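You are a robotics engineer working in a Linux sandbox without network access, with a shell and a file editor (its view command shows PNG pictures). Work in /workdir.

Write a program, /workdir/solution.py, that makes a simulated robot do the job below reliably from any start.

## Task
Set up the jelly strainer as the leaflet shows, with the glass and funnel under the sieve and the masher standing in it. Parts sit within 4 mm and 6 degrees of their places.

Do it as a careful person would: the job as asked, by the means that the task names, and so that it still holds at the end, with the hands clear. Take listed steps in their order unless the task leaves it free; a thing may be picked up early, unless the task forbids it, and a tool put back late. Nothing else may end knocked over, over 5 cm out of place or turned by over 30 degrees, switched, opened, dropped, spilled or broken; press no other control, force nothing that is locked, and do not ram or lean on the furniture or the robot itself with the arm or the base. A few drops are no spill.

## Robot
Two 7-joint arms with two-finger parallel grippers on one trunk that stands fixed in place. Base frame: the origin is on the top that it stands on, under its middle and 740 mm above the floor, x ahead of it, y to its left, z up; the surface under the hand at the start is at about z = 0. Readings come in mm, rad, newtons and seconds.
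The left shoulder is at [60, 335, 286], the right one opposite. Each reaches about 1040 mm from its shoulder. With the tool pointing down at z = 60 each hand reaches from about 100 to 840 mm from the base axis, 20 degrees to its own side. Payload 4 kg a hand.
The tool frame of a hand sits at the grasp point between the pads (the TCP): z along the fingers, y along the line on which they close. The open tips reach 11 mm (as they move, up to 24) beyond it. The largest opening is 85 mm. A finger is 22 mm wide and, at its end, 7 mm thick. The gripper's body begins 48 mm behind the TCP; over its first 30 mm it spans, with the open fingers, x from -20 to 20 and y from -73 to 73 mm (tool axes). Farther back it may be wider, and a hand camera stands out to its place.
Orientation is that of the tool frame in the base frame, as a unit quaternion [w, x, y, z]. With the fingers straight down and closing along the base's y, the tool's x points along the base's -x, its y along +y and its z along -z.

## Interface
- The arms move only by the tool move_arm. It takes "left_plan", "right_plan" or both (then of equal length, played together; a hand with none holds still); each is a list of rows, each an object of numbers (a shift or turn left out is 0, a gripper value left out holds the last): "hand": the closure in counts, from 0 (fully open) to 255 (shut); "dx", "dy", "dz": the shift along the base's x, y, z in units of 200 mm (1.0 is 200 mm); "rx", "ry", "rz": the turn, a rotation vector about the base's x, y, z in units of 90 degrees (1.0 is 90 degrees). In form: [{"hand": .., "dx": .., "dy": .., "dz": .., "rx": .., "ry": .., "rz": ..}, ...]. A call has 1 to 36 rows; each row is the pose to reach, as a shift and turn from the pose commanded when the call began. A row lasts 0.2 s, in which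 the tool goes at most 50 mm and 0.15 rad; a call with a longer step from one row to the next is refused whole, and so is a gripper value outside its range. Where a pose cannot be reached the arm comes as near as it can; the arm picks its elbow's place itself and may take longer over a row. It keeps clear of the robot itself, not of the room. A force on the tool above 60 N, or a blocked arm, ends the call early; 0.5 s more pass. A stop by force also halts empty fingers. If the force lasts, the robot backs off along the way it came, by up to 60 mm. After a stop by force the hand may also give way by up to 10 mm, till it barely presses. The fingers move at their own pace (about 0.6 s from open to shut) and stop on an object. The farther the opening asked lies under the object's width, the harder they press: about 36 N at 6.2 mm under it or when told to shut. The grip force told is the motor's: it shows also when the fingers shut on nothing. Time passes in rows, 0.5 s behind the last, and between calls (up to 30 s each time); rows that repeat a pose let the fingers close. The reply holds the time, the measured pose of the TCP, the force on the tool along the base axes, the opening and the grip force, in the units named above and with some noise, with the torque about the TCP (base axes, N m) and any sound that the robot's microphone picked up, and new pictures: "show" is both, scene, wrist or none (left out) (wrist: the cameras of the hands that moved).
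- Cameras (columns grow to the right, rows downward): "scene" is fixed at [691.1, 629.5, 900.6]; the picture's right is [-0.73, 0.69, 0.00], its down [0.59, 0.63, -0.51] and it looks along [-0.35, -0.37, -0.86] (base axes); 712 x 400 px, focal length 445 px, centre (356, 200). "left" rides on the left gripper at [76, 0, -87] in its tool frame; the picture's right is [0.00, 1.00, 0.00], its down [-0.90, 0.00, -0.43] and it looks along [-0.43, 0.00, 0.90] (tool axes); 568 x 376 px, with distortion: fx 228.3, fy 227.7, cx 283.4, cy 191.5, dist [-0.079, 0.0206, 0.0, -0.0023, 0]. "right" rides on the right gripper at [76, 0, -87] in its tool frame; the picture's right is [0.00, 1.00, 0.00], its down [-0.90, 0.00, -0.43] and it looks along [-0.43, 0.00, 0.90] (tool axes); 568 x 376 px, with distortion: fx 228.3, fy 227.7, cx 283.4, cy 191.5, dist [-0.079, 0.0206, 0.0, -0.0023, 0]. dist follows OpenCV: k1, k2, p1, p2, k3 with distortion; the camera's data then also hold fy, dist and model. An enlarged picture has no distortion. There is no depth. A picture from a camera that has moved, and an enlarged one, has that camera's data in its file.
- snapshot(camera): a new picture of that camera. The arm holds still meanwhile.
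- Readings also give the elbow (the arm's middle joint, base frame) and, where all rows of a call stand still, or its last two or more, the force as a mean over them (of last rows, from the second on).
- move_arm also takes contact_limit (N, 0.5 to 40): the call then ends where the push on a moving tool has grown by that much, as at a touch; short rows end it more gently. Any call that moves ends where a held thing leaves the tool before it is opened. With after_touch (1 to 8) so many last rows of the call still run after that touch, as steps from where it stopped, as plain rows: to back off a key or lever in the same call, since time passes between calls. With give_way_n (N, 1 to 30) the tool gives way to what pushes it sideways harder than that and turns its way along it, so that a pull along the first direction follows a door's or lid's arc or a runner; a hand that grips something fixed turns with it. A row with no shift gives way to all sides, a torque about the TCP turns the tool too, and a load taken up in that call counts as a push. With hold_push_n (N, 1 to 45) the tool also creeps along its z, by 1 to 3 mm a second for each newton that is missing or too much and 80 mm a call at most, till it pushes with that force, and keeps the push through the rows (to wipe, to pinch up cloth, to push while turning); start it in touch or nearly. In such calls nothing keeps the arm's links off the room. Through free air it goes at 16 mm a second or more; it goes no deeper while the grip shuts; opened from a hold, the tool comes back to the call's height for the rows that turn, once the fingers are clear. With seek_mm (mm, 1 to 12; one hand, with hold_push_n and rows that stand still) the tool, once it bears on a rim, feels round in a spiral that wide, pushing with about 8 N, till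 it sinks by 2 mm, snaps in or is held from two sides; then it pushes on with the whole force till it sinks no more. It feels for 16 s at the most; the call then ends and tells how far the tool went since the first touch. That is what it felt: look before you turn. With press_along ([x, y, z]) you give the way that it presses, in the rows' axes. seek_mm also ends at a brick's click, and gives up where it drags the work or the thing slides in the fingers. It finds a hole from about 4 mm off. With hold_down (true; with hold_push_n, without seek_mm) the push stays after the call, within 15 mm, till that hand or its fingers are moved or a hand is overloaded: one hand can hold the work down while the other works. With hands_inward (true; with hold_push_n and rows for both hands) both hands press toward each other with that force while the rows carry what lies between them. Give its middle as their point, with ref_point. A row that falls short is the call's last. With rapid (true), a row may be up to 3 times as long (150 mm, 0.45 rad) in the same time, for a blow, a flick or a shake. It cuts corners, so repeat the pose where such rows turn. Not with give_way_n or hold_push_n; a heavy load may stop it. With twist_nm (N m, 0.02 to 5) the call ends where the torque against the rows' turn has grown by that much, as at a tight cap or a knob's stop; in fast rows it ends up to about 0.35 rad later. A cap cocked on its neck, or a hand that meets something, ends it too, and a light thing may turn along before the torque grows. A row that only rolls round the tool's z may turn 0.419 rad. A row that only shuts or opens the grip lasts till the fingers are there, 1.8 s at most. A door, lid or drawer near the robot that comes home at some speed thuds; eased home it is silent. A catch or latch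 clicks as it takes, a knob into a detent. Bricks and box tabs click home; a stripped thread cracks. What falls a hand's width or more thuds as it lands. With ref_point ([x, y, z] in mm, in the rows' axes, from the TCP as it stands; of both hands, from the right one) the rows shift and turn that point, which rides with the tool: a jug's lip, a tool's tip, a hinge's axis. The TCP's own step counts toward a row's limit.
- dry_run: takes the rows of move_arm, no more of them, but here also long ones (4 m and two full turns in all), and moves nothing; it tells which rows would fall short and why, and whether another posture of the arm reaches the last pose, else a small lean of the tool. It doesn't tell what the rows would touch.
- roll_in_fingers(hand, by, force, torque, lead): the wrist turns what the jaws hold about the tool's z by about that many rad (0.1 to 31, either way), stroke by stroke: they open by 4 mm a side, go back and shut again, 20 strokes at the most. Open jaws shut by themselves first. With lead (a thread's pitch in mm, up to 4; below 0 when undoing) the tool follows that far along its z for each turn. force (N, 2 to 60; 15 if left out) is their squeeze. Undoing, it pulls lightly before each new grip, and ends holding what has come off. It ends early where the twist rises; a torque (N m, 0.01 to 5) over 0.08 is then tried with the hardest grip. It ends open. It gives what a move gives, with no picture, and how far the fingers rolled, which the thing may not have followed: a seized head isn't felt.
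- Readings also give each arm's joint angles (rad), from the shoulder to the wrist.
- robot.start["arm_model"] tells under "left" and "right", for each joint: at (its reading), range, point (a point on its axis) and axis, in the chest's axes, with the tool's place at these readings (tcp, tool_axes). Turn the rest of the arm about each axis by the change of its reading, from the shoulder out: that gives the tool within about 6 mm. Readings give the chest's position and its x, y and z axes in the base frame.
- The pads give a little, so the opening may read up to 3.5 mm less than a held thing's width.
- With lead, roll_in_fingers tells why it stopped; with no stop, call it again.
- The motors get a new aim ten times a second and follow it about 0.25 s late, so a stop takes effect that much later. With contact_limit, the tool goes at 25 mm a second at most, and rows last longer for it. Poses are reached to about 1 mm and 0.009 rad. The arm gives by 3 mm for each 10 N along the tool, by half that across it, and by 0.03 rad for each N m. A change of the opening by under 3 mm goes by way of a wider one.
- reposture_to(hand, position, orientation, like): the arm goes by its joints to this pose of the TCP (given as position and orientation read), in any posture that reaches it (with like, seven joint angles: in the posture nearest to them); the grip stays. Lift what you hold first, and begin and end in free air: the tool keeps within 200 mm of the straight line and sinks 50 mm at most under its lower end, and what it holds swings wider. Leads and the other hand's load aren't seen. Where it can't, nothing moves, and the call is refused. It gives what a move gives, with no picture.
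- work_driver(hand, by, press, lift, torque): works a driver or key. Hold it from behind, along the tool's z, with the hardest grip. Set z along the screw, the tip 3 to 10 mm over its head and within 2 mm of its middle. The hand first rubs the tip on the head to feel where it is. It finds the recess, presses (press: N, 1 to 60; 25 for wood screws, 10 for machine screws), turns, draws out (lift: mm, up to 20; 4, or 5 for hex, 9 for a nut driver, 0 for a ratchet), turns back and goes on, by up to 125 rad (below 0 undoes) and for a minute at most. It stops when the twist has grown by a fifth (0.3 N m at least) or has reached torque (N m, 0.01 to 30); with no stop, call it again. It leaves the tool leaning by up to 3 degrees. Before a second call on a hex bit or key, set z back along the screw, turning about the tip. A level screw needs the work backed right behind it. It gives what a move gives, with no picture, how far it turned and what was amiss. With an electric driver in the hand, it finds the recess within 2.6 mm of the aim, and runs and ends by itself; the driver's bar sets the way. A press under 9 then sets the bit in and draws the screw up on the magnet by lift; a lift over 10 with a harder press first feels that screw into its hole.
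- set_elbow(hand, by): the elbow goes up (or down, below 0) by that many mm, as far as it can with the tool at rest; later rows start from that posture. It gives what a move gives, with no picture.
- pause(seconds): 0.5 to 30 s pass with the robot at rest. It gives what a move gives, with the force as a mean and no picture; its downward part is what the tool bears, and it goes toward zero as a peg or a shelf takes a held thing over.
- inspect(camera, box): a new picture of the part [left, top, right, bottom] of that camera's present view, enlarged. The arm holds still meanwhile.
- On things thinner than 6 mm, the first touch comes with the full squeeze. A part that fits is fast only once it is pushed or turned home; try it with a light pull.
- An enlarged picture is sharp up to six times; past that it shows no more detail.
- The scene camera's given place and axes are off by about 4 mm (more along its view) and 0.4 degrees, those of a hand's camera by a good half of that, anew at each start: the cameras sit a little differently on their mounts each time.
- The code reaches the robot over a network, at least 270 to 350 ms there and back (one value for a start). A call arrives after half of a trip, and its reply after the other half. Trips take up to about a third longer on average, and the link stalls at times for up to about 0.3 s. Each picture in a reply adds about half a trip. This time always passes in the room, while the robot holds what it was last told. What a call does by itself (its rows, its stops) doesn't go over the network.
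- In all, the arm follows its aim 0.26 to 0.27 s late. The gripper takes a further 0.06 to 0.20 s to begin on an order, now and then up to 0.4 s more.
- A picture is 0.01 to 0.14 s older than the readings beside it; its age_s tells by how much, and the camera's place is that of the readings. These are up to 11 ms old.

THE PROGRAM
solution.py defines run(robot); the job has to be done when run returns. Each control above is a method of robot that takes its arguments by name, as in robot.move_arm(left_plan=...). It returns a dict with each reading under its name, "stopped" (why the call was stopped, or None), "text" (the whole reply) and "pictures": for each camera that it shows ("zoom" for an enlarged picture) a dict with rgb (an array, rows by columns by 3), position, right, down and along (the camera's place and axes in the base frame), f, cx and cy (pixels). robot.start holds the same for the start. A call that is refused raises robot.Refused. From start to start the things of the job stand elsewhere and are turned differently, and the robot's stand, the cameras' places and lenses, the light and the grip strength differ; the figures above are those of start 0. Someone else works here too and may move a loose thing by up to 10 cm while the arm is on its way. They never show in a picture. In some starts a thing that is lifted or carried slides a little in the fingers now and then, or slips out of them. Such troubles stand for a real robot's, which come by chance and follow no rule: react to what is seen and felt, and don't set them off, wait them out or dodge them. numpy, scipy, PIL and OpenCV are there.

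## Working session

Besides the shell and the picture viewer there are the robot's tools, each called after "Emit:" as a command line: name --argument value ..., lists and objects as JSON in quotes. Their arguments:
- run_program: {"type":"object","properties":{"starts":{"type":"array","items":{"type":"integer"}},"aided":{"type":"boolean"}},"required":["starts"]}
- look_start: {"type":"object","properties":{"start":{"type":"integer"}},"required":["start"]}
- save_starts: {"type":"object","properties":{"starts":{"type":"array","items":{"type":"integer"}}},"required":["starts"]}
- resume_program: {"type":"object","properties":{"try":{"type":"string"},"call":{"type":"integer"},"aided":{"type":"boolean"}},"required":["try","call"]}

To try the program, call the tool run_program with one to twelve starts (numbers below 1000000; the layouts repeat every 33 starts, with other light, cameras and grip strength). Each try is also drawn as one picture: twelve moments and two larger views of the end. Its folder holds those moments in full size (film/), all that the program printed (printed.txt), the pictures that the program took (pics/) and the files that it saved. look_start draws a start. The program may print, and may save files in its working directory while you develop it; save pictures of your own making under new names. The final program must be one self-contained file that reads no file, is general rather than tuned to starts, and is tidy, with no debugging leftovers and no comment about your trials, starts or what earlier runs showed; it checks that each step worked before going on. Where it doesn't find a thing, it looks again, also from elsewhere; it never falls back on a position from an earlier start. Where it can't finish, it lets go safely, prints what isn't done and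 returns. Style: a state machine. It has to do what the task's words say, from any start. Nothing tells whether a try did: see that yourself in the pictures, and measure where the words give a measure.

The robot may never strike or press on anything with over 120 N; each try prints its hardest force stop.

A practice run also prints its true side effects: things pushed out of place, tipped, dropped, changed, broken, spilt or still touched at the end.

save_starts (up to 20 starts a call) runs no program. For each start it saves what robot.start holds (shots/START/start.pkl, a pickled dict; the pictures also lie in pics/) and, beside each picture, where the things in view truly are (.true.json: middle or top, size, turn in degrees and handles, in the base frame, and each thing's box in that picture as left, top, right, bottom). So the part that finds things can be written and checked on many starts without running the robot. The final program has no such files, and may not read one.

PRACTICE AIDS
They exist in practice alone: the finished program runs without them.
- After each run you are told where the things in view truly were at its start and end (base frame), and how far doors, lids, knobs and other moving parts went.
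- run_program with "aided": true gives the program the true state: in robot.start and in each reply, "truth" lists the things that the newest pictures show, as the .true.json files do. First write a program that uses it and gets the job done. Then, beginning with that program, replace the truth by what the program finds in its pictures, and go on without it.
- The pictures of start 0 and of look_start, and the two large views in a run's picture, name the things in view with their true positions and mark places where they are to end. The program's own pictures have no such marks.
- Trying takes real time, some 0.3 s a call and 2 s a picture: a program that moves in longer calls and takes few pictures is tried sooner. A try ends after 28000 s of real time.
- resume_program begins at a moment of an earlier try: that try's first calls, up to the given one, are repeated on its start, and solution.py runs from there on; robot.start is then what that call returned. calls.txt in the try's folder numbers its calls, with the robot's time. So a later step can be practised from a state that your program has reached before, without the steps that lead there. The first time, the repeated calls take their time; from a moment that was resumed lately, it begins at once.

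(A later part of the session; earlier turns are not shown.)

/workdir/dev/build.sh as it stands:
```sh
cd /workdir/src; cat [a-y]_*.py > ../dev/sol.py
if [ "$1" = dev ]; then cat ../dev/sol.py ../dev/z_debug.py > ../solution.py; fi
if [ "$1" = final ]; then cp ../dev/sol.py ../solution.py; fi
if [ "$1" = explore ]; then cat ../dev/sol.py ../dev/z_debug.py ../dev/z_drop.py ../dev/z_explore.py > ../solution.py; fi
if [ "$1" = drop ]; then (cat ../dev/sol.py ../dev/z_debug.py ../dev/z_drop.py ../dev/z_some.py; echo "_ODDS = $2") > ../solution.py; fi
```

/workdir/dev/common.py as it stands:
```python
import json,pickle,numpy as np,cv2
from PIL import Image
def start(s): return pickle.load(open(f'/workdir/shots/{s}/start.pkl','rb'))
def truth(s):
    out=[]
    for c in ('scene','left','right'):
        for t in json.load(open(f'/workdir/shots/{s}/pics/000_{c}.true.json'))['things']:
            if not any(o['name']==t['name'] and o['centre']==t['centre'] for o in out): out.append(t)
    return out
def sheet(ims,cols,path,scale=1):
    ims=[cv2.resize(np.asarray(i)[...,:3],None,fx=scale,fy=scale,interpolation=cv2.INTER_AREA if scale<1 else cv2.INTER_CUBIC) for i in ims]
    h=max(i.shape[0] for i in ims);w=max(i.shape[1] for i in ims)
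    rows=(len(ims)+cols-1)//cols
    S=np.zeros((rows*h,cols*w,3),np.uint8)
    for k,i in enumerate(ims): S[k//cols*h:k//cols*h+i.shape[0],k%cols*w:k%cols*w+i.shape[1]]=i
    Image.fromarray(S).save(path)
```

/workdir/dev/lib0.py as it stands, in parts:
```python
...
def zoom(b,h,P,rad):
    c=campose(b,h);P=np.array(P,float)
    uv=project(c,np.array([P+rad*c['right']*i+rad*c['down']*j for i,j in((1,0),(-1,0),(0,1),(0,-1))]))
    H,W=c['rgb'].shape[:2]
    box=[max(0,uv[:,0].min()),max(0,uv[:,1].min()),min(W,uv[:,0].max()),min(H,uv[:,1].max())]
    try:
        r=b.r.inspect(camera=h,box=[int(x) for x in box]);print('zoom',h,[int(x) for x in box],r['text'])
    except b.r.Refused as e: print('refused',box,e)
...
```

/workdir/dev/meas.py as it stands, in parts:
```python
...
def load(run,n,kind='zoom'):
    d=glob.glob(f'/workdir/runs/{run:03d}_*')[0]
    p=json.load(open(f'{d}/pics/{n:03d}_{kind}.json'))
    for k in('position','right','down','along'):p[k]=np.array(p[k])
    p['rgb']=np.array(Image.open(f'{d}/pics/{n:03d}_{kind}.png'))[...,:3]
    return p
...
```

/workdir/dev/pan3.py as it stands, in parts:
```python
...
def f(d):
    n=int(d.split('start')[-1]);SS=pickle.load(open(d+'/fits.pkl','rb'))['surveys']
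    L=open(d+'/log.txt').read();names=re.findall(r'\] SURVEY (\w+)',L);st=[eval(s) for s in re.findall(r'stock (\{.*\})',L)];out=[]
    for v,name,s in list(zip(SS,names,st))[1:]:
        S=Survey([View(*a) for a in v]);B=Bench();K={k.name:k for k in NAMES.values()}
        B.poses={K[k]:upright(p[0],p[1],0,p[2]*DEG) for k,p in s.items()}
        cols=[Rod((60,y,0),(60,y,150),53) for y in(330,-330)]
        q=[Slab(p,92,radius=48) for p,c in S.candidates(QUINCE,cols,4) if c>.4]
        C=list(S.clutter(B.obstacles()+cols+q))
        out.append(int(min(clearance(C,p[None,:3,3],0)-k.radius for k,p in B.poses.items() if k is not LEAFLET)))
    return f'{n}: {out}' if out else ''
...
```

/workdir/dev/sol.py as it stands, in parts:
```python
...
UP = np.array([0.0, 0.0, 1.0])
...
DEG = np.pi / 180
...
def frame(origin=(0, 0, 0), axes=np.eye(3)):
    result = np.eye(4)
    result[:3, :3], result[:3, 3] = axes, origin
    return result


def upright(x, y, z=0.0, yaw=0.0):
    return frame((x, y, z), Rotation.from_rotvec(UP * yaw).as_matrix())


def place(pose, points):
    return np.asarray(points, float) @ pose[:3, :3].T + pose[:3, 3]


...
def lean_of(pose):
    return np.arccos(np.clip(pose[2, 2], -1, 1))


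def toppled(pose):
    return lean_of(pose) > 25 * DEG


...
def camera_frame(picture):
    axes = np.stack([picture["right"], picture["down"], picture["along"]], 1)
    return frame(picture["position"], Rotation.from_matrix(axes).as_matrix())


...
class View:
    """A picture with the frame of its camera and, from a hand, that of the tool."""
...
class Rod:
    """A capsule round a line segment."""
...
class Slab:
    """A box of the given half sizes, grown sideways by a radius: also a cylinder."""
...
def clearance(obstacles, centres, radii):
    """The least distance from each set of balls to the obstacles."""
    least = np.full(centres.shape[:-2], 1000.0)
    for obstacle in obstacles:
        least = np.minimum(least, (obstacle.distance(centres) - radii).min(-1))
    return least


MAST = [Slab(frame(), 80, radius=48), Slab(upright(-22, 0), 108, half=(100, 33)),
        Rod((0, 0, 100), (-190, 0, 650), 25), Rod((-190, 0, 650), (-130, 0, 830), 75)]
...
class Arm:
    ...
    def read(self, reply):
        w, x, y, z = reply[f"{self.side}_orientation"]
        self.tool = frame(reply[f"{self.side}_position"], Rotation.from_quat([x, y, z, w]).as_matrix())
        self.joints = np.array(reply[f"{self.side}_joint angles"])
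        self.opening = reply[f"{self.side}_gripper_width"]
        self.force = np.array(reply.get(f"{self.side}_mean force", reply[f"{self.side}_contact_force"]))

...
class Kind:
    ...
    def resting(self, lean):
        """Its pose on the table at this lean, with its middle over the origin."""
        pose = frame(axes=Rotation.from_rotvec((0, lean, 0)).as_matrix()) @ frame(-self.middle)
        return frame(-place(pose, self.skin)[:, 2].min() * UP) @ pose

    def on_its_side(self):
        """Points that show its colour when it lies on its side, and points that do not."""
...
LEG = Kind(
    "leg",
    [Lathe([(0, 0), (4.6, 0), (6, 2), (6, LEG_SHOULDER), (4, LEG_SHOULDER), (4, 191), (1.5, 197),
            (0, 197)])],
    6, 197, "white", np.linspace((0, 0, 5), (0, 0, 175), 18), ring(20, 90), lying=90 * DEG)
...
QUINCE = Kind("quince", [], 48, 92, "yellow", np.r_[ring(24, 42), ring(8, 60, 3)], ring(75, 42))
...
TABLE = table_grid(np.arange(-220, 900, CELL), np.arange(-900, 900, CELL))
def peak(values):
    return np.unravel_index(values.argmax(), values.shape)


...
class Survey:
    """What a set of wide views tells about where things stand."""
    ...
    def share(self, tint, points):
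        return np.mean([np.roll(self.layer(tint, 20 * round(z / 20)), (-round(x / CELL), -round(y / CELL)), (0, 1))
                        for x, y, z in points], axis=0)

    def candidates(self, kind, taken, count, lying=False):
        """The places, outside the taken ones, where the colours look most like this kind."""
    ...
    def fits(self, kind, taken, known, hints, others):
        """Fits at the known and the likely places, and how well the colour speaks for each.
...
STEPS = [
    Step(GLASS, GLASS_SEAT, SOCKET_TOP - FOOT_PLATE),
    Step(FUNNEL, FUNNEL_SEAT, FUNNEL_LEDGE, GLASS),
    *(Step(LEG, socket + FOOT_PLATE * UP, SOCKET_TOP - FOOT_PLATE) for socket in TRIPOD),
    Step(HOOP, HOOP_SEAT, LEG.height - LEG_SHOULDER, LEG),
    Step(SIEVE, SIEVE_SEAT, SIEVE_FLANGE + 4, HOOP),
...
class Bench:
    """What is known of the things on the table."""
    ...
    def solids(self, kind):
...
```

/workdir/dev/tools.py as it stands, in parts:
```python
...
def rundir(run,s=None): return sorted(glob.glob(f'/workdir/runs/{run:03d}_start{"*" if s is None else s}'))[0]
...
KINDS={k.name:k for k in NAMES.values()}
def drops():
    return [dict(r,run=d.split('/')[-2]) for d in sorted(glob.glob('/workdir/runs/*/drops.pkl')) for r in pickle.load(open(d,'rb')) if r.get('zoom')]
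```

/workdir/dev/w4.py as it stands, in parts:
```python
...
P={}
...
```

View /workdir/runs/050_start280/film.png

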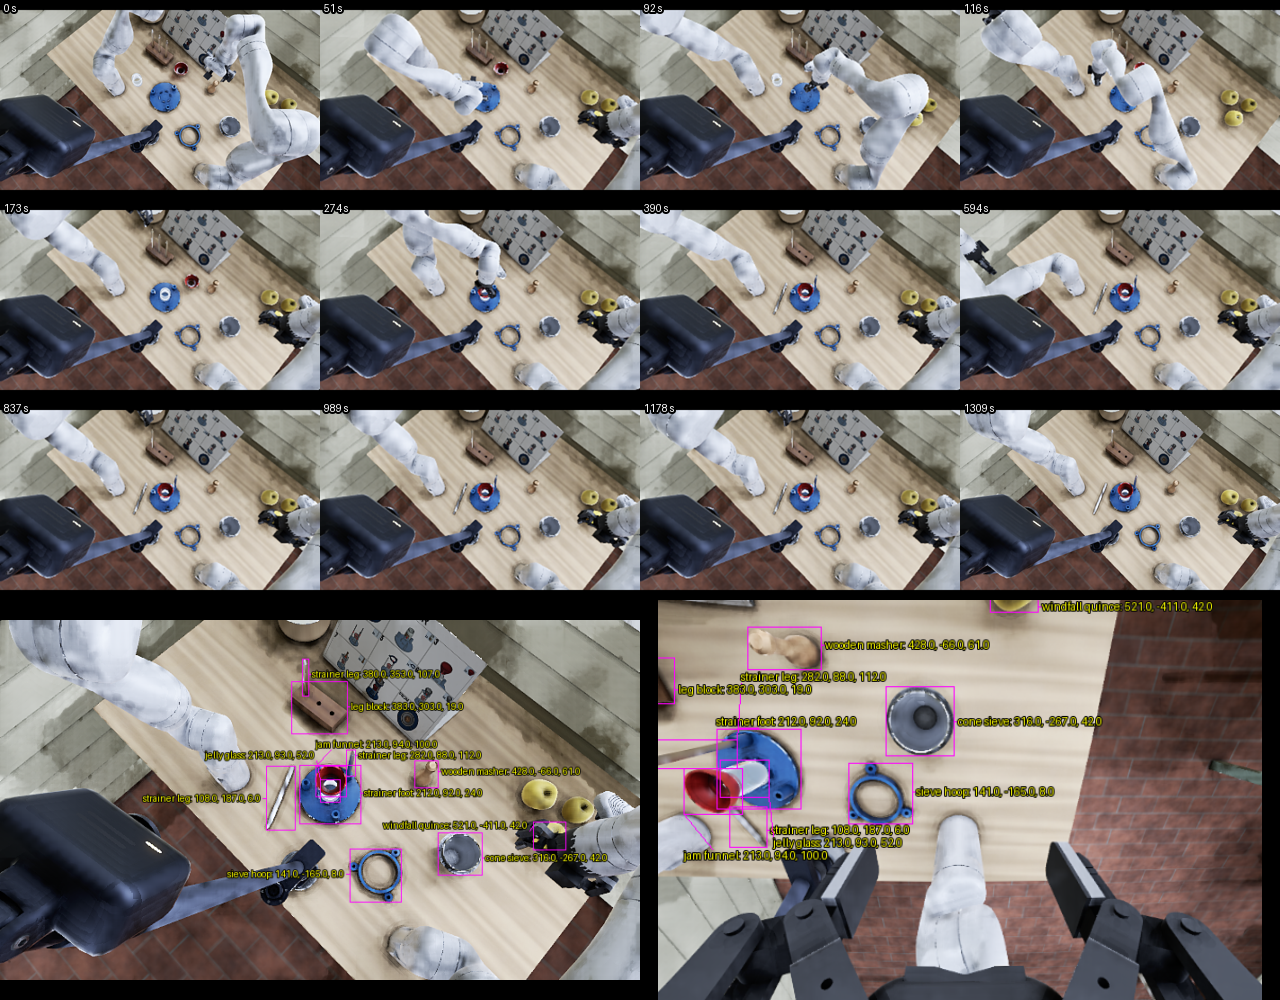

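```bash
cd /workdir; cat dev/z_debug.py; cat dev/story.py; cat dev/around.sh; cat dev/mkresume.py; ls runs/050_start280/pics | grep png | tr '\n' ' '; ls dev
```

```text
# ---- development logging
import pickle, time as _time, traceback
np.set_printoptions(precision=2, suppress=True, linewidth=200)
_LOG = open('log.txt', 'w'); _S = dict(t=0, n=0, truth=[], fits=[], job=None)
def log(*a): print(f"[{_S['n']} {_S['t']:.0f}]", *a, file=_LOG, flush=True)
class Spy:
    def __init__(s, r): s._r = r; s.start = r.start; s.Refused = r.Refused
    def __getattr__(s, name):
        f = getattr(s._r, name)
        def g(**k):
            try: r = f(**k)
            except s.Refused as e:
                log('REFUSED', name, e); raise
            _S['n'] += 1; _S['t'] = r.get('time', _S['t'])
            if r.get('truth'): _S['truth'] = r['truth']
            if name in ('move_arm', 'reposture_to', 'set_elbow'):
                h = k.get('hand') or ('left' if 'left_plan' in k else 'right')
                extra = {a: b for a, b in r.items() if a not in s.start and a not in ('stopped', 'text', 'truth') and 'mean' not in a and 'allow' not in a and 'stopped' not in a}
                if name == 'move_arm':
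                    row = k[h + '_plan'][-1]; aim = _S['job'].team.arms[h == 'right'].aim[:3, 3] + 200 * np.array([row['dx'], row['dy'], row['dz']])
                    _S.setdefault('moves', []).append((_S['n'], h, len(k[h + '_plan']), k.get('contact_limit'), r['stopped'], aim, r[h + '_position'], r['text']))
                log('   ', name[:4], h[0], len(k.get(h + '_plan', [])), {a: b for a, b in k.items() if a in ('contact_limit', 'seek_mm')} or '', r[h + '_position'], 'F', r[h + '_contact_force'], 'w', r[h + '_gripper_width'], r[h + '_grip_force'], 'q', np.array(r[h + '_joint angles']), r['stopped'] or '', extra or '')
                head = r['text'].split('time:')[0].strip()
                if len(head) > 60 and 'as much as was asked' not in head: log('      TEXT', head[:400].replace('\n', ' '))
            return r
        return g
_fit = fit_outline
def fit_outline(views, pieces, guess, spread, pivot=None, others=()):
    return _note(_fit(views, pieces, guess, spread, pivot, others), views, pieces, guess, spread, pivot, others)
_held = fit_held
def fit_held(views, kind, guess):
    _S['quiet'] = 1; f = _held(views, kind, guess); _S['quiet'] = 0
    return _note(f, views, kind.pieces, guess, (1, 0.7, 0.5, 0.005, 0.01, 0.01), views[0].tool, ())
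_fallen = fit_fallen
def fit_fallen(views, kind, guess, others=()):
    _S['quiet'] = 1; f = _fallen(views, kind, guess, others); _S['quiet'] = 0
    if views and 'dist' in views[0].picture: _S.setdefault('wide', []).append(f"{kind.name[:3]}{place(f.pose, kind.middle).round().astype(int).tolist()}l{lean_of(f.pose) / DEG:.0f}:{f.match:.2f}".replace(' ', ''))
    return _note(f, views, kind.pieces, guess, (0,) * 6, None, others) if views else f
def _note(f, views, pieces, guess, spread, pivot, others):
    if 'dist' not in views[0].picture and not _S.get('quiet'):
        name = next((k.name for k in (FOOT, HOOP, FUNNEL, GLASS, SIEVE, MASHER, LEG, BLOCK) if k.pieces[0] is pieces[0]), '?')
        d = f.pose @ np.linalg.inv(guess); mid = place(f.pose, next((k.middle for k in (FOOT, HOOP, FUNNEL, GLASS, SIEVE, MASHER, LEG, BLOCK) if k.name == name), UP))
        log('  fit', len(_S['fits']), name, f'm{f.match:.2f} n{f.points}', f.pose[:3, 3], 'd', f.pose[:3, 3] - guess[:3, 3], Rotation.from_matrix(d[:3, :3]).as_rotvec() / DEG, f'lean {lean_of(f.pose) / DEG:.1f}', *[f"E{(mid - t['centre']).round(1)} {t['tilt']:.0f}" for t in _S['truth'] if t['name'].endswith(name) and np.linalg.norm(t['centre'] - mid) < 40])
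        v = views[0]; ser = lambda ps: [(type(p).__name__, p.__dict__) for p in ps]
        _S['fits'].append(dict(name=name, call=_S['n'], view=(v.picture, v.camera, v.tool, v.opening), views=[(v.picture, v.camera, v.tool, v.opening) for v in views], pieces=ser(pieces), guess=guess, spread=spread, pivot=pivot, others=[(ser(p), w) for p, w in others], pose=f.pose, match=f.match, truth=_S['truth']))
    return f
_cal = calibrate
def calibrate(views, mount, guess):
    r = _cal(views, mount, guess); D = np.linalg.inv(mount) @ r[0]
    log('  calib', D[:3, 3], Rotation.from_matrix(D[:3, :3]).as_rotvec() / DEG, r[1][:3, 3], 'miss', round(r[2], 2)); return r
_stock = Bench.take_stock
def _ts(self, survey, *a):
    _S.setdefault('surveys', []).append([(v.picture, v.camera, v.tool, v.opening) for v in survey.views])
    r = _stock(self, survey, *a)
    log('  stock', {k.name: (*p[:2, 3].round().astype(int).tolist(), round(yaw_of(p) / DEG)) for k, p in self.poses.items()}, len(self.clutter), survey.wall(1), survey.wall(-1))
    if _S.get('wide'): log('  wide', *_S.pop('wide'))
    return r
Bench.take_stock = _ts
def _wrap(name):
    f = getattr(Job, name)
    def g(self):
        log(name.upper(), self.step.kind.name if self.step else '', f'cpu {_time.process_time():.0f}')
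        try: return f(self)
        except Setback as e:
            log('SETBACK', e); raise
    setattr(Job, name, g)
for _s in State:
    if _s is not State.DONE: _wrap(_s.name.lower())
def run(robot):
    try:
        _S['job'] = Job(Spy(robot)); _S['job'].run()
    except Exception:
        log(traceback.format_exc()); print(traceback.format_exc()[-600:])
    pickle.dump(dict(fits=_S['fits'], surveys=_S.get('surveys'), moves=_S.get('moves')), open('fits.pkl', 'wb'))
import re,sys,glob,numpy as np
def num(s): return ','.join(f'{float(x):.0f}' for x in s.split())
for d in sorted(glob.glob(f'/workdir/runs/{int(sys.argv[1]):03d}_start{sys.argv[2] if sys.argv[2:] else "*"}')):
    print('==',d.split('/')[-1],end='');on=False;st=''
    for l in open(d+'/log.txt'):
        m=re.match(r'\[(\d+) \d+\] ([A-Z_]+) (.*)',l)
        if m and m[2]=='DROP': print('\n'+m[1],'DROP',m[3].split('[')[0],num(m[3].split('[')[1][:-1]),end=' | ');on=True
        elif m and m[2] in('SETBACK','REFUSED'):
            if m[3]!='the held thing left the tool': print(('' if on else '\n')+f'<{m[1]} {st[:3]}: '+re.sub(r'the |; the comm.*|stopped in ','',m[3])[:70]+'>',end=' ')
            on=True
        elif m:
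            if m[2] in('APPROACH','CHOOSE') and st=='CHECK': on=False
            st=m[2]
        if 'Error' in l: print(l.strip())
        m=re.search(r'fit (\d+) (\S+) .*?m([\d.]+) n(\d+) \[(.*?)\] d \[(.*?)\] \[(.*?)\] lean (\S+) ?(E\[(.*?)\] (\d+))?',l)
        if m and on and (m[2]!='foot' or float(m[3])<.6):
            print(f"{st[:3]}{m[1]}{'f'*(m[2]=='foot')} m{m[3][1:]} l{float(m[8]):.0f}"+(f"/{m[11]} e{np.linalg.norm(np.array(m[10].split(),float)):.0f}" if m[9] else ' e?')+(f" @{num(m[5])}" if st=='EXAMINE' else f" d{np.linalg.norm(np.array(m[6].split(),float)):.0f}"),end='; ')
    print()
# usage: around.sh run start pattern before after [width]
grep -B$4 -A$5 -m${7:-1} -E "$3" /workdir/runs/$(printf %03d $1)_start$2/log.txt | sed -E "${Q:-s/ q \[[^]]*\]//}; s/ +/ /g; s/stopped in row ([0-9]+) \((left|right) hand\): /r\1 /; s/; the commanded pose is now the measured one//; s/the force on the tool changed by as much as was asked/TOUCH/; s/cpu [0-9]+//; s/\{.contact_limit.: ([0-9]+)\}/cl\1/; s/,//g" | cut -c1-${6:-150}
# usage: mkresume.py RUN START NBUILT [extra file]: solution.py that takes up the job with the next part fallen
from tools import *
import sys,re,os
run,s,nb=map(int,sys.argv[1:4]);L=open(rundir(run,s)+'/log.txt').read()
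cal=[[list(map(float,g.split())) for g in m] for m in re.findall(r'calib \[(.*?)\] \[(.*?)\]',L)]
foot=[f for f in data(run,s)['fits'] if f['name']=='foot'][-1]['pose'];wall=re.findall(r'stock .* (\S+) \S+\n',L)[0]
os.system('sh build.sh dev')
open('../solution.py','a').write(f'''
_init = Job.__init__
def _resumed(self, robot):
    robot.start['pictures'] = {{h: robot.snapshot(camera=h)['pictures'][h] for h in ('left', 'right')}}
    Survey.wall = lambda s, o: float('{wall}') if o > 0 else np.inf
    _init(self, robot); B = self.bench
    B.built = {{s: s.seat for s in STEPS[:{nb}]}}; B.stocked = B.stocked[:{max(0,min(3,4-nb))}]
    B.upset[STEPS[{nb}].kind] = []; B.poses[FOOT] = upright({foot[0,3]}, {foot[1,3]}, 0, {yaw_of(foot)})
    for arm, (t, r) in zip(self.team.free, {cal}):
        arm.calibrated = True; arm.mount = arm.mount @ frame(t, Rotation.from_rotvec(np.array(r) * DEG).as_matrix())
Job.__init__ = _resumed
_next = Job.next_step
Job.next_step = lambda self: State.DONE if len(self.bench.built) > {int(sys.argv[4]) if sys.argv[4:] else nb} else _next(self)
''')
000_left.png 000_right.png 000_scene.png 003_right.png 005_right.png 008_right.png 012_left.png 014_left.png 018_left.png 022_zoom.png 026_zoom.png 030_zoom.png 037_zoom.png 042_zoom.png 046_zoom.png 055_zoom.png 062_zoom.png 068_zoom.png 069_zoom.png 080_zoom.png 088_zoom.png 094_left.png 096_left.png 098_left.png 102_right.png 104_right.png 106_right.png 111_zoom.png 116_zoom.png 120_zoom.png 123_zoom.png 127_zoom.png 133_zoom.png 134_zoom.png 144_zoom.png 147_zoom.png 153_zoom.png 158_zoom.png 159_zoom.png 167_zoom.png 170_zoom.png 176_zoom.png 186_left.png 188_left.png 190_left.png 192_right.png 195_right.png 197_right.png 203_zoom.png 209_zoom.png 213_zoom.png 218_zoom.png 223_right.png 225_right.png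 227_right.png 231_left.png 233_left.png 235_left.png 239_zoom.png 243_zoom.png 247_zoom.png 253_right.png 255_right.png 257_right.png 259_left.png 261_left.png 263_left.png 268_zoom.png 272_zoom.png 278_zoom.png 284_zoom.png 293_right.png 295_right.png 297_right.png 301_left.png 303_left.png 305_left.png 310_zoom.png 314_zoom.png 317_zoom.png 323_right.png 325_right.png 327_right.png 330_left.png 332_left.png 334_left.png 339_zoom.png 343_zoom.png 348_right.png 350_right.png 352_right.png 354_left.png 356_left.png 359_left.png 362_zoom.png 365_zoom.png 371_right.png 373_right.png 375_right.png 377_left.png 379_left.png 381_left.png 385_zoom.png 389_zoom.png 393_zoom.png 398_zoom.png 403_right.png 405_right.png 407_right.png 410_left.png 412_left.png 414_left.png 418_zoom.png 422_zoom.png 427_zoom.png 432_right.png 434_right.png 436_right.png 439_left.png 442_left.png 444_left.png 449_zoom.png 455_zoom.png 460_right.png 462_right.png 464_right.png 466_left.png 468_left.png 471_left.png 475_zoom.png 479_zoom.png 484_right.png 487_right.png 489_right.png 491_left.png 493_left.png 495_left.png 498_zoom.png 502_zoom.png around.sh
bak1
bak2
bak3
bak4
brief.sh
build.sh
c1.py
c2.py
c3.py
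cal1.py
cal2.py
cam4r.npy
common.py
ds.py
e1.py
ed.py
f1.py
f2.py
f3.py
fall1.py
fall2.py
fe.py
footsurv.py
g1.py
g2.py
g3.py
h1.py
h2.py
h3.py
h4.py
ik0.py
last048.png
lib0.py
m1.py
m2.py
m3.py
m4.py
m5.py
meas.py
mf2.py
mf3.py
mk10.py
mk2.py
mk3.py
mk4.py
mk5.py
mk6.py
mk7.py
mk8.py
mk9.py
mkresume.py
mock.py
mockfall.py
p2.py
p3.py
p4.py
pan.py
pan2.py
pan3.py
prof.py
prof2.py
seeks.sh
show.py
side.py
sol.py
story.py
summ.py
surv.py
survey_run.py
tools.py
w1.py
w2.py
w3.py
w4.py
w5.py
w6.py
why.py
z_debug.py
z_drop.py
z_explore.py
z_off.py
z_resume.py
z_some.py
```

```bash
cd /workdir; cat dev/tools.py; cat runs/050_start280/pics/186_left.json; python - <<'E'
import glob
from PIL import Image, ImageDraw
d='runs/050_start280/pics/'
fs=[f for f in sorted(glob.glob(d+'*zoom.png')) if int(f[-12:-9])>=203]
W=Image.new('RGB',(240*6,160*5))
for i,f in enumerate(fs[:30]):
    im=Image.open(f).convert('RGB'); im.thumbnail((240,160)); ImageDraw.Draw(im).text((2,2),f[-12:-9],fill=(255,255,0)); W.paste(im,(240*(i%6),160*(i//6)))
W.save('dev/z280.png')
W=Image.new('RGB',(568*3,376*2))
for i,n in enumerate(['186_left','188_left','190_left','192_right','195_right','197_right']):
    W.paste(Image.open(d+n+'.png'),(568*(i%3),376*(i//3)))
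W.save('dev/s280.png')
E
```

```text
from common import *
from sol import *
import glob,time
np.set_printoptions(precision=2,suppress=True,linewidth=170)
def pic(run,n,kind='zoom'):
    d=glob.glob(f'/workdir/runs/{run:03d}_*')[0] if isinstance(run,int) else run
    p=json.load(open(f'{d}/pics/{n:03d}_{kind}.json'))
    p['rgb']=np.array(Image.open(f'{d}/pics/{n:03d}_{kind}.png'))[...,:3]
    return p
def toolof(d,h):
    w,x,y,z=d[h+'_orientation'];return frame(d[h+'_position'],Rotation.from_quat([x,y,z,w]).as_matrix())
def startviews(s):
    d=start(s);return [View(d['pictures'][h],camera_frame(d['pictures'][h]),toolof(d,h),85) for h in('left','right')]
NAMES={'strainer foot':FOOT,'sieve hoop':HOOP,'jam funnel':FUNNEL,'jelly glass':GLASS,'cone sieve':SIEVE,'wooden masher':MASHER,'leg block':BLOCK,'strainer leg':LEG,'windfall quince':QUINCE,'leaflet':LEAFLET}
def truepose(t):
    k=NAMES.get(t['name']);c=np.array(t['centre']);y=t['yaw']*DEG
    if k is HOOP: c=c-12.3*heading(y+np.pi/2)
    if k in(HOOP,FOOT): y+=np.pi/2
    return upright(c[0],c[1],max(0,t['foot_top_z'][0]),y)
def overlay(v,items,sc=1,im=None):
    im=cv2.resize(v.picture['rgb'],None,fx=sc,fy=sc,interpolation=cv2.INTER_CUBIC) if im is None else im
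    for pieces,pose,col in items:
        for u in v.project(visible_outline(v,pieces,pose,())[0]): cv2.circle(im,tuple(int(round((a+.5)*sc-.5)) for a in u),1 if sc>1.2 else 0,col,-1)
    return im
def rundir(run,s=None): return sorted(glob.glob(f'/workdir/runs/{run:03d}_start{"*" if s is None else s}'))[0]
def data(run,s=None): return pickle.load(open(rundir(run,s)+'/fits.pkl','rb'))
def deser(ps):
    import sol
    out=[]
    for n,d in ps:
        o=object.__new__(getattr(sol,n));o.__dict__.update(d);out.append(o)
    return out
def fitpic(f,sc=1,guess=False):
    v=View(*f['view']);im=cv2.resize(v.picture['rgb'],None,fx=sc,fy=sc,interpolation=cv2.INTER_CUBIC)
    for pose,col in ([(f['guess'],(255,0,255))] if guess else [])+[(f['pose'],(0,255,0))]:
        for u in v.project(visible_outline(v,deser(f['pieces']),pose,[(deser(p),w) for p,w in f['others']])[0]): cv2.circle(im,tuple(int(round((a+.5)*sc-.5)) for a in u),1,col,-1)
    return im
def layout(s):
    T={}
    for q in sorted(int(x.split('/')[-1]) for x in glob.glob('/workdir/shots/*')):
        if q%33==s%33:
            for t in truth(q):
                k=NAMES.get(t['name'])
                if k and not any(gap(truepose(t),p)<10 for p in T.get(k,[])): T.setdefault(k,[]).append(truepose(t))
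    if BLOCK not in T: T[BLOCK]=[upright(306,-93,0,93*DEG)]
    return T
KINDS={k.name:k for k in NAMES.values()}
def drops():
    return [dict(r,run=d.split('/')[-2]) for d in sorted(glob.glob('/workdir/runs/*/drops.pkl')) for r in pickle.load(open(d,'rb')) if r.get('zoom')]
{"position": [480.6, 279.3, 510.8], "right": [0.0021, -1.0, 0.0016], "down": [-1.0, -0.0021, 0.0071], "along": [-0.0071, -0.0016, -1.0], "f": 228.3, "cx": 283.4, "cy": 191.5, "fy": 227.7, "dist": [-0.079, 0.0206, 0.0, -0.0023, 0], "model": "radial", "age_s": 0.029}
```

View /workdir/dev/z280.png

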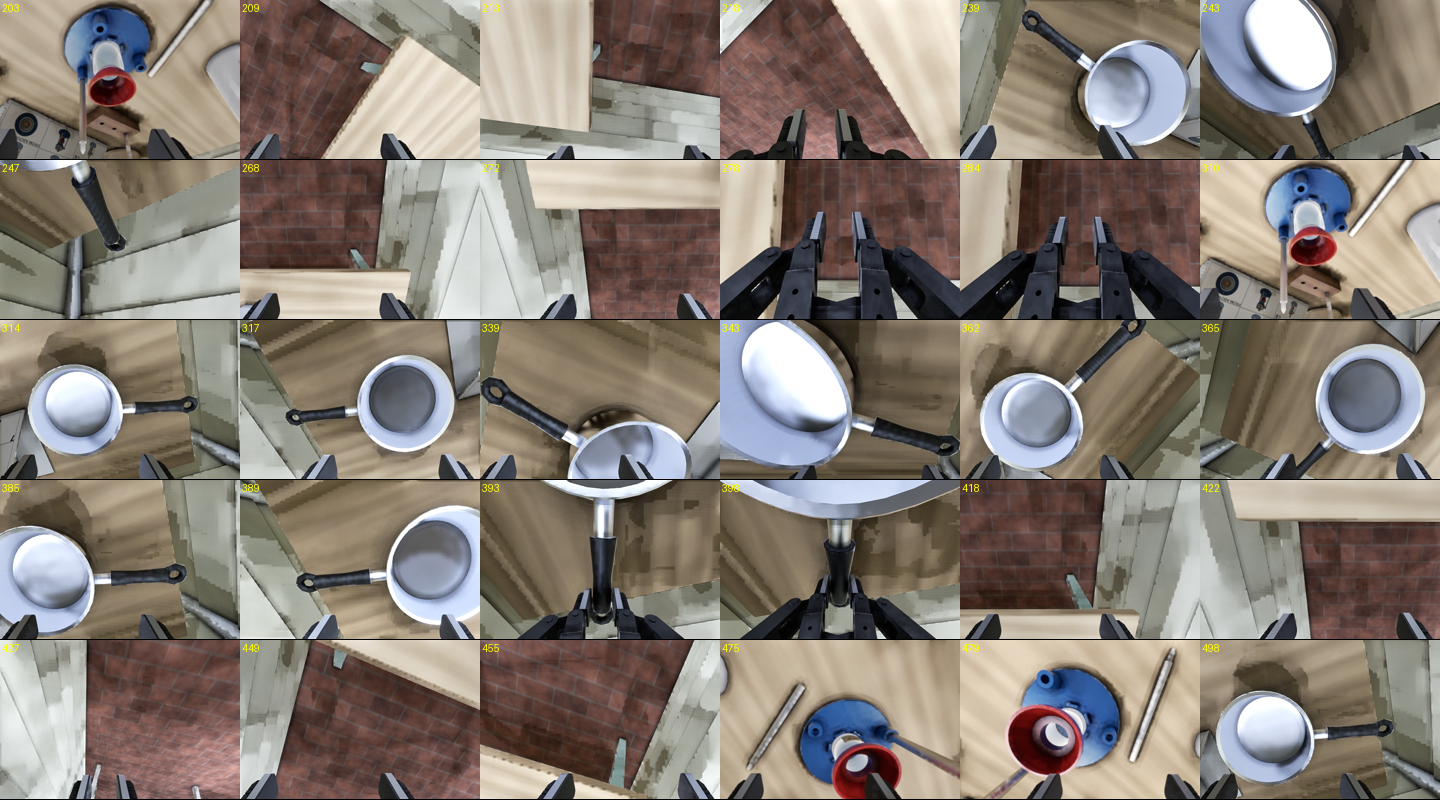

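View /workdir/dev/s280.png

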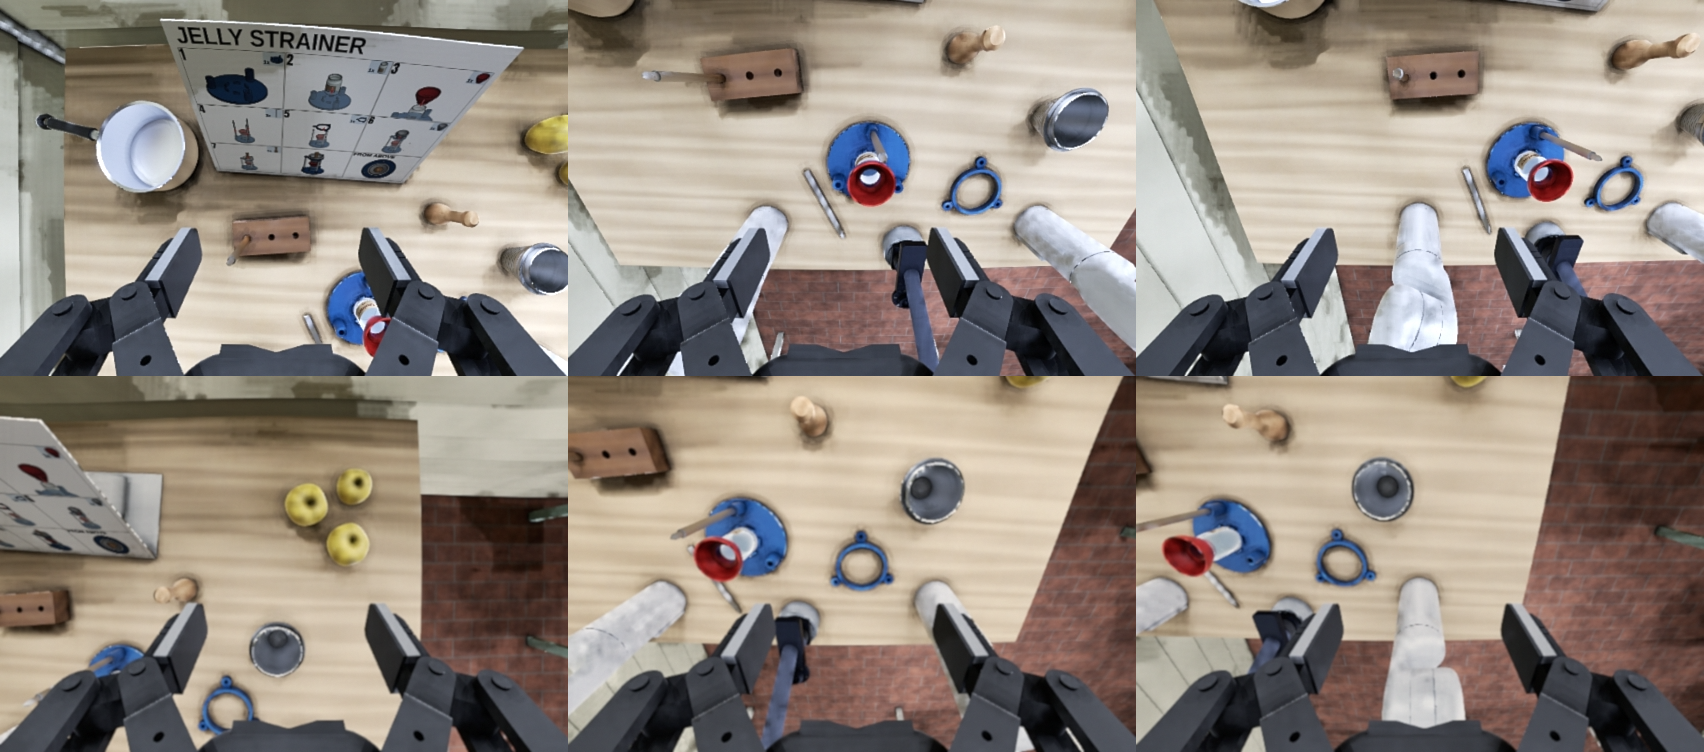

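```bash
cd /workdir/dev; cat fall2.py; echo ------; cat fall1.py | head -40; echo -----; cat z_drop.py z_some.py; ls ../runs/*/drops.pkl | wc -l; ls ../runs/*/fits.pkl | wc -l; nproc; cat ed.py
```

```text
from tools import *
import sys
K={k.name:k for k in NAMES.values()}
def f(d):
    out=[]
    for i,x in enumerate(pickle.load(open(d+'/fits.pkl','rb'))['fits']):
        if not any(x['spread']) and x.get('truth') and x['name'] in K and 'views' in x:
            k=K[x['name']];T=[t for t in x['truth'] if t['name'].endswith(k.name) and np.linalg.norm(t['centre']-place(x['guess'],k.middle))<50]
            if not T or any(o[0]==k.name and o[1]==T[0]['centre'] for o in out): continue
            t0=time.process_time();n=fit_fallen([View(*v) for v in x['views']],k,x['guess'],[(deser(p),w) for p,w in x['others']])
            e=lambda p:min((round(float(np.linalg.norm(t['centre']-place(p,k.middle)))-12.3*(k is HOOP)),round(abs(lean_of(p)/DEG-t['tilt']))) for t in T)
            out.append((k.name,T[0]['centre'],d[14:],i,e(x['pose']),e(n.pose),round(float(n.match),2),round(time.process_time()-t0)))
    return out
if __name__=='__main__':
    from multiprocessing import Pool
    with Pool(2) as P: R=sum(P.map(f,[d for d in sorted(glob.glob('/workdir/runs/0[2-9]*')) if glob.glob(d+'/fits.pkl')],1),[])
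    bad=[r for r in R if max(r[4]+r[5])>4];print(len(R),'cases',sum(r[0]=='leg' for r in R),'legs; max cpu',max(r[-1] for r in R))
    for r in bad:print(r)
------
from tools import *
import sol,sys
D=drops()
def one(i):
    r=D[i];k=KINDS[r['name']];t=r['truth'];c=np.array(t['centre']);B=Bench();B.poses={KINDS[a]:b for a,b in r['poses'].items()};B.stocked=r['stocked']
    S=Survey([View(*v) for v in r['wide']]);t0=time.time();log=[]
    ff=fit_fallen
    def spy(v,k,g,o=()):
        f=ff(v,k,g,o);log.append(f"{np.linalg.norm(place(f.pose,k.middle)-c):.0f}:{f.match:.2f}");return f
    sol.fit_fallen=spy
    p=S.find(k,B.obstacles()+[Rod((60,y,0),(60,y,150),53) for y in(330,-330)],[],True);t1=time.time()
    o=f"{i} {k.name} tilt{t['tilt']:.0f} z{c[2]:.0f} | {' '.join(log)} |"
    if p is not None:
        e=np.linalg.norm(place(p,k.middle)-c);o+=f" wide e{e:.0f} l{lean_of(p)/DEG:.0f}"
        if e<60:
            f=ff([View(*v) for v in r['zoom'][-2:]],k,p);o+=f" zoom e{np.linalg.norm(place(f.pose,k.middle)-c):.1f} l{lean_of(f.pose)/DEG:.0f} m{f.match:.2f}"
    return o+f" t{t1-t0:.0f}+{time.time()-t1:.0f}"
if __name__=='__main__':
    from multiprocessing import Pool
    with Pool(2) as P:
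        for o in P.imap(one,[int(a) for a in sys.argv[1:]] or range(len(D))):print(o,flush=True)
-----

# ---- development: let parts go in mid-carry to practise the recovery
import os
_dice = np.random.default_rng()
def _let_go(self):
    arm = self.arm; play = arm.play
    def short(tools, opening=None, **o):
        del arm.play
        k = int(_dice.integers(1, min(len(tools), 30)))
        if _dice.uniform() < _S.get('late', 0): k = min(len(tools), 30) - int(_dice.integers(1, 6))
        rows = []
        for tool in (tools + tools[-1:] * 2)[:k + 3]:
            rows.append(dict(zip(("dx", "dy", "dz", "rx", "ry", "rz"), np.r_[(tool[:3, 3] - arm.aim[:3, 3]) / 200, Rotation.from_matrix(tool[:3, :3] @ arm.aim[:3, :3].T).as_rotvec() / (np.pi / 2)].tolist())))
        rows[k]['hand'] = max(0, int(255 * (1 - (arm.opening + 5) / 85)))
        log('DROP', self.step.kind.name, k, len(tools), tools[k][:3, 3])
        r = arm.robot.move_arm(**{arm.side + '_plan': rows}); arm.read(r); arm.aim = arm.tool if r['stopped'] else tool
        arm.set_opening(0)
        return 'the held thing left the tool'
    arm.play = short
_carry0 = Job.carry
def _carry(self):
    i = STEPS.index(self.step)
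    if i not in _S.setdefault('tried', set()):
        _S['tried'].add(i)
        if _dice.uniform() < _ODDS[i]: _let_go(self)
    return _carry0(self)
Job.carry = _carry
4
127
2
def sub(f,a,b):
    import glob
    f=glob.glob(f'/workdir/src/{f}_*.py')[0] if len(f)==1 else f
    s=open(f).read();assert s.count(a)==1,(f,a,s.count(a));open(f,'w').write(s.replace(a,b))
def between(f,a,b,new):
    import glob
    f=glob.glob(f'/workdir/src/{f}_*.py')[0] if len(f)==1 else f
    s=open(f).read();i=s.index(a);j=s.index(b,i);open(f,'w').write(s[:i]+new+s[j:])
```

```bash
cd /workdir/dev; cat > legset.py <<'E'
# builds legset.pkl: surveys with a fallen part and where it truly is
from tools import *
import re,ast
C=[]
for d in sorted(glob.glob('/workdir/runs/0[1-9]*')):
    if not glob.glob(d+'/fits.pkl') or 'left the tool' not in open(d+'/log.txt').read(): continue
    X=pickle.load(open(d+'/fits.pkl','rb'));si=-1;open_=[];kind=None
    for l in open(d+'/log.txt'):
        m=re.match(r'\[(\d+) \d+\] ([A-Z_]+) (\S*)',l)
        if m and m[2]=='SURVEY': kind=m[3]
        if m and m[2] in('CARRY','SHOVE'): open_=[]
        m=re.search(r' stock (\{.*\})',l)
        if m: si+=1;open_.append((si,kind,ast.literal_eval(m[1])))
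        m=re.search(r'  fit (\d+) (\S+)',l)
        if m and open_:
            f=X['fits'][int(m[1])]
            for o in list(open_):
                T=[t for t in f.get('truth',[]) if t['name'].endswith(o[1]) and t['tilt']>25]
                c=None
                if T and f['name']==o[1]: c=(T[0]['centre'],T[0]['tilt'])
                elif not f.get('truth') and f['name']==o[1] and f['match']>.6 and toppled(f['pose']): c=(place(f['pose'],KINDS[o[1]].middle).round().tolist(),round(lean_of(f['pose'])/DEG))
                if c:
                    open_.remove(o)
                    if not any(k['run']==d[14:] and np.linalg.norm(np.subtract(k['centre'],c[0]))<5 for k in C):
                        C.append(dict(run=d[14:],si=o[0],name=o[1],centre=c[0],tilt=c[1],wide=X['surveys'][o[0]],poses={a:upright(x,y,0,w*DEG) for a,(x,y,w) in o[2].items()},others=f['others']))
for r in drops():
    if r['truth']['tilt']>25: C.append(dict(run=r['run'],si=-1,name=r['name'],centre=r['truth']['centre'],tilt=r['truth']['tilt'],wide=r['wide'],poses=r['poses'],others=[]))
def pv(d,n,op=85):
    p=json.load(open(f'{d}/pics/{n}.json'));p['rgb']=np.array(Image.open(f'{d}/pics/{n}.png'))[...,:3]
    M=frame((76,0,-87),Rotation.from_matrix(np.array([[0,1,0],[-.9,0,-.43],[-.43,0,.9]]).T).as_matrix());c=camera_frame(p)
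    return (p,c,c@np.linalg.inv(M),op)
if 1:
    d=rundir(50,280);P={'foot':upright(212,92,0,-3*DEG),'leg block':upright(383,303,0,-86*DEG),'hoop':upright(147,-154),'sieve':upright(316,-267),'masher':upright(428,-66),'leaflet':upright(606,210,0,-94*DEG)}
    for ns in (['186_left','188_left','190_left','192_right','195_right','197_right'],['223_right','225_right','227_right','231_left','233_left','235_left']):
        C.append(dict(run='050_start280',si=0,name='leg',centre=[108,187,6],tilt=90,wide=[pv(d,n) for n in ns],poses=P,others=[]))
pickle.dump(C,open('legset.pkl','wb'))
from collections import Counter;print(Counter(c['name'] for c in C))
E
export OMP_NUM_THREADS=1; time python legset.py
cat > leg1.py <<'E'
from tools import *
import sys
C=pickle.load(open('legset.pkl','rb'))
def setup(c):
    k=KINDS[c['name']];S=Survey([View(*v) for v in c['wide']]);B=Bench();B.poses={KINDS[a]:p for a,p in c['poses'].items() if a!=k.name}
    if k is LEG: B.stocked=[]
    B.built={s:s.seat for s in STEPS[:[s.kind for s in STEPS].index(k)]}
    taken=MAST[:1]+[Rod((60,y,0),(60,y,150),53) for y in(335,-335)]
    taken+=[Slab(p,92,radius=48) for p,q in S.candidates(QUINCE,taken,4) if q>.4]+[s for q in B.poses for s in B.solids(q)]
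    return k,S,B,taken
def one(i):
    c=C[i];k,S,B,taken=setup(c)
    cs=list(S.candidates(k,taken,6,lying=True))
    return f"{i} {c['run'][:3]}/{c['run'][9:]} {np.round(c['centre']).astype(int).tolist()} t{c['tilt']:.0f} "+' '.join(f"{'*'*int(np.linalg.norm((place(p,k.middle)-c['centre'])[:2])<50)}{q:.2f}" for p,q in cs)
if __name__=='__main__':
    from multiprocessing import Pool
    with Pool(2) as P:
        for o in P.imap(one,[i for i,c in enumerate(C) if c['name']==sys.argv[1]]):print(o,flush=True)
E
time python leg1.py leg
```

```text
Counter({'leg': 39, 'masher': 33, 'glass': 31, 'funnel': 27, 'sieve': 24, 'hoop': 2})
6 018/21 [273, 59, 14] t96 0.68 *0.67 0.61 0.55 0.52 0.50
26 027/26 [314, 0, 6] t90 *0.79 0.55 0.53 0.49 0.49 0.48
27 027/26 [435, -349, 6] t90 *0.91 0.64 0.59 0.58 0.50 0.49
37 035/1 [259, 146, 6] t90 0.48 0.47 *0.47 0.45 0.43 0.42
38 035/13 [465, -128, 6] t90 *0.82 0.57 0.48 0.46 0.46 0.45
43 035/24 [209, -88, 6] t90 *0.69 0.65 0.56 0.50 0.48 0.46
56 039/1 [487, -80, 6] t90 *0.83 0.54 0.46 0.46 0.46 0.45
57 039/1 [243, 107, 6] t90 *0.82 *0.56 0.53 0.48 0.47 0.46
58 039/18 [311, 416, 28] t105 0.43 0.39 0.36 0.34 0.33 0.33
59 039/18 [683, 412, 25] t103 0.45 0.44 *0.38 0.38 0.35 0.34
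60 040/0 [445, 312, 32] t99 *0.63 0.46 0.41 0.38 0.35 0.34
61 040/0 [290, 398, 6] t90 *0.70 0.52 0.44 0.42 0.41 0.36
66 040/10 [27, 979, -734] t90 0.50 0.50 0.46 0.46 0.42 0.41
67 040/14 [430, 171, 6] t90 *0.65 0.45 *0.44 0.43 0.37 0.35
68 040/14 [511, 148, 6] t90 *0.75 *0.50 0.47 0.41 0.38 0.36
69 040/14 [461, 154, 6] t90 *0.62 0.51 0.43 0.35 0.35 0.34
76 040/22 [348, 649, 6] t90 *0.88 0.55 0.49 0.47 0.43 0.42
81 040/5 [177, 328, 28] t105 *0.63 0.53 0.45 0.41 0.38 0.38
84 040/8 [78, 220, 6] t90 *0.68 0.67 0.56 0.49 0.47 0.47
108 045/16 [79, -42, 6] t90 *0.61 0.55 0.50 0.49 0.45 0.44
109 045/16 [400, 101, 6] t90 *0.76 0.57 0.56 0.53 0.44 0.41
110 045/16 [94, 232, 6] t90 0.56 0.51 0.41 0.40 0.39 0.37
111 045/16 [129, 262, 6] t90 0.58 0.58 0.45 0.41 0.41 0.38
112 045/7 [374, -69, 6] t90 *0.75 0.55 0.52 0.51 0.49 0.48
115 045/7 [-526, 132, -734] t90 0.53 0.51 0.47 0.45 0.43 0.42
124 047/23 [231, 1, 19] t90 0.56 0.52 0.51 0.49 0.49 0.49
125 047/23 [217, 18, 19] t90 0.61 *0.52 0.50 0.50 0.50 0.49
126 047/23 [434, -160, 6] t90 *0.93 0.66 0.60 0.54 0.51 0.51
134 017/13 [102, 98, 6] t90 0.69 *0.62 0.50 0.50 0.45 0.45
135 017/13 [359, -190, 20] t99 *0.77 0.68 0.66 0.51 0.50 0.50
138 017/14 [398, 235, 6] t90 *0.59 0.50 0.42 0.37 0.35 0.34
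139 017/14 [244, 375, 19] t90 *0.67 0.59 0.49 0.47 0.41 0.38
140 017/14 [310, 220, 6] t90 *0.87 0.68 0.61 *0.60 0.42 0.40
145 017/15 [374, -68, 6] t90 *0.71 0.51 0.48 0.48 0.45 0.43
146 017/15 [165, 182, 6] t90 *0.69 0.67 0.49 0.45 0.43 0.43
147 017/15 [229, 234, 16] t93 0.66 *0.64 0.55 0.52 0.49 0.48
151 017/16 [222, 89, 25] t86 *0.69 *0.63 0.52 0.49 0.48 0.47
154 050/280 [108, 187, 6] t90 0.48 0.43 0.41 0.41 0.41 0.38
155 050/280 [108, 187, 6] t90 0.56 0.47 0.45 0.44 0.41 0.41
real	0m4.839s
user	0m1.169s
sys	0m2.643s

real	0m20.012s
user	0m37.243s
sys	0m0.812s
```

```bash
cd /workdir/dev; cat > leg2.py <<'E'
from leg1 import *
def cands(S,kind,taken,count,mode):
    body,around=kind.on_its_side();sides=[around[around[:,1]*s>0] for s in(1,-1)]
    st=[upright(0,0,h,y) for y in np.arange(0,np.pi,7.5*DEG) for h in(0,15)]
    def sh(P):
        if mode=='white': return S.share(kind.tint,P)
        if mode=='not': return 1-S.share('table',P)
        if mode=='both': return (S.share(kind.tint,P)+1-S.share('table',P))/2
    sc=np.array([sh(place(s,body))-np.max([sh(place(s,a)) for a in sides],0) for s in st])
    best=sc.max(0)*(S.inland>.7*kind.radius);room=clearance(taken,TABLE[:,:,None]+40*UP,0);best[room<np.clip(kind.radius-10,5,20)]=0
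    for _ in range(count):
        c=peak(best);yield frame(TABLE[c])@st[sc[:,c[0],c[1]].argmax()]@kind.resting(kind.lying),best[c]
        best[np.linalg.norm(TABLE-TABLE[c],axis=-1)<60]=0
def one(i):
    c=C[i];k,S,B,taken=setup(c)
    return f"{i} z{c['centre'][2]:.0f} "+' | '.join(' '.join(f"{'*'*int(np.linalg.norm((place(p,k.middle)-c['centre'])[:2])<50)}{100*q:.0f}" for p,q in cands(S,k,taken,4,m)) for m in('white','not','both'))
if __name__=='__main__':
    from multiprocessing import Pool
    with Pool(2) as P:
        for o in P.imap(one,[i for i,c in enumerate(C) if c['name']==sys.argv[1]]):print(o,flush=True)
E
export OMP_NUM_THREADS=1; time python leg2.py leg
```

```text
6 z14 *65 61 56 47 | *53 52 51 50 | *59 40 38 38
26 z6 *79 55 52 49 | 56 *52 52 49 | *63 45 36 35
27 z6 *91 61 60 56 | *95 67 56 55 | *93 67 55 45
37 z6 *46 43 39 39 | 62 *58 54 52 | *50 47 33 *32
38 z6 *82 59 48 44 | *54 52 51 47 | *67 50 30 30
43 z6 *69 57 53 44 | *65 50 48 48 | *65 47 40 40
56 z6 *83 56 48 42 | *91 63 61 53 | *86 60 54 34
57 z6 *82 *58 55 46 | *75 58 53 52 | *77 57 55 38
58 z28 *31 29 26 25 | 54 51 48 48 | *36 27 27 26
59 z25 45 *38 33 30 | 55 *51 50 47 | 45 *42 34 28
60 z32 *62 40 36 31 | 52 47 47 43 | *41 31 26 26
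61 z6 *70 54 42 34 | *84 63 53 53 | *76 58 46 33
66 z-734 47 44 40 37 | 51 49 48 46 | 30 29 27 26
67 z6 *65 46 *46 30 | *80 52 52 49 | *71 48 46 26
68 z6 *75 *51 49 32 | *95 53 53 50 | *83 53 42 31
69 z6 *62 52 36 33 | *88 61 52 50 | *74 53 41 31
76 z6 *88 58 51 38 | *55 52 50 48 | *72 51 42 32
81 z28 *63 54 41 34 | 54 54 48 45 | *52 41 33 27
84 z6 *68 66 50 45 | *87 54 47 47 | *77 46 39 37
108 z6 *61 49 47 46 | *67 60 55 49 | *63 47 46 38
109 z6 *76 55 50 48 | *83 70 *66 51 | *79 58 50 48
110 z6 48 46 34 34 | 42 41 37 *34 | 37 34 26 24
111 z6 53 49 38 33 | *47 45 39 39 | 38 36 30 30
112 z6 *75 54 51 48 | *65 55 51 49 | *70 45 38 36
115 z-734 49 48 40 39 | 49 44 40 38 | 32 30 30 25
124 z19 48 44 42 41 | 53 50 45 44 | 39 32 *30 29
125 z19 49 47 *45 45 | 52 49 49 48 | *37 34 34 31
126 z6 *93 68 51 50 | *96 71 56 53 | *95 69 54 47
134 z6 *62 55 48 41 | *61 56 50 50 | *61 42 42 39
135 z20 *77 66 54 53 | 63 52 50 49 | 64 *56 45 43
138 z6 *59 50 29 28 | *65 51 49 44 | *60 44 33 26
139 z19 *63 59 51 43 | 65 52 50 44 | 60 *50 45 33
140 z6 *87 63 62 *62 | *62 56 53 51 | *73 58 50 *50
145 z6 *68 52 43 42 | 52 50 47 45 | *46 37 36 34
146 z6 65 *62 51 42 | *58 52 50 49 | *56 45 35 34
147 z16 63 *62 51 49 | 51 49 47 44 | *46 44 44 38
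151 z25 *69 *63 48 45 | 53 52 43 43 | *41 37 *34 33
154 z6 45 41 36 31 | *66 54 51 48 | *46 29 29 28
155 z6 45 43 41 35 | *72 55 51 51 | *47 32 31 30
real	0m55.244s
user	1m33.532s
sys	0m14.208s
```

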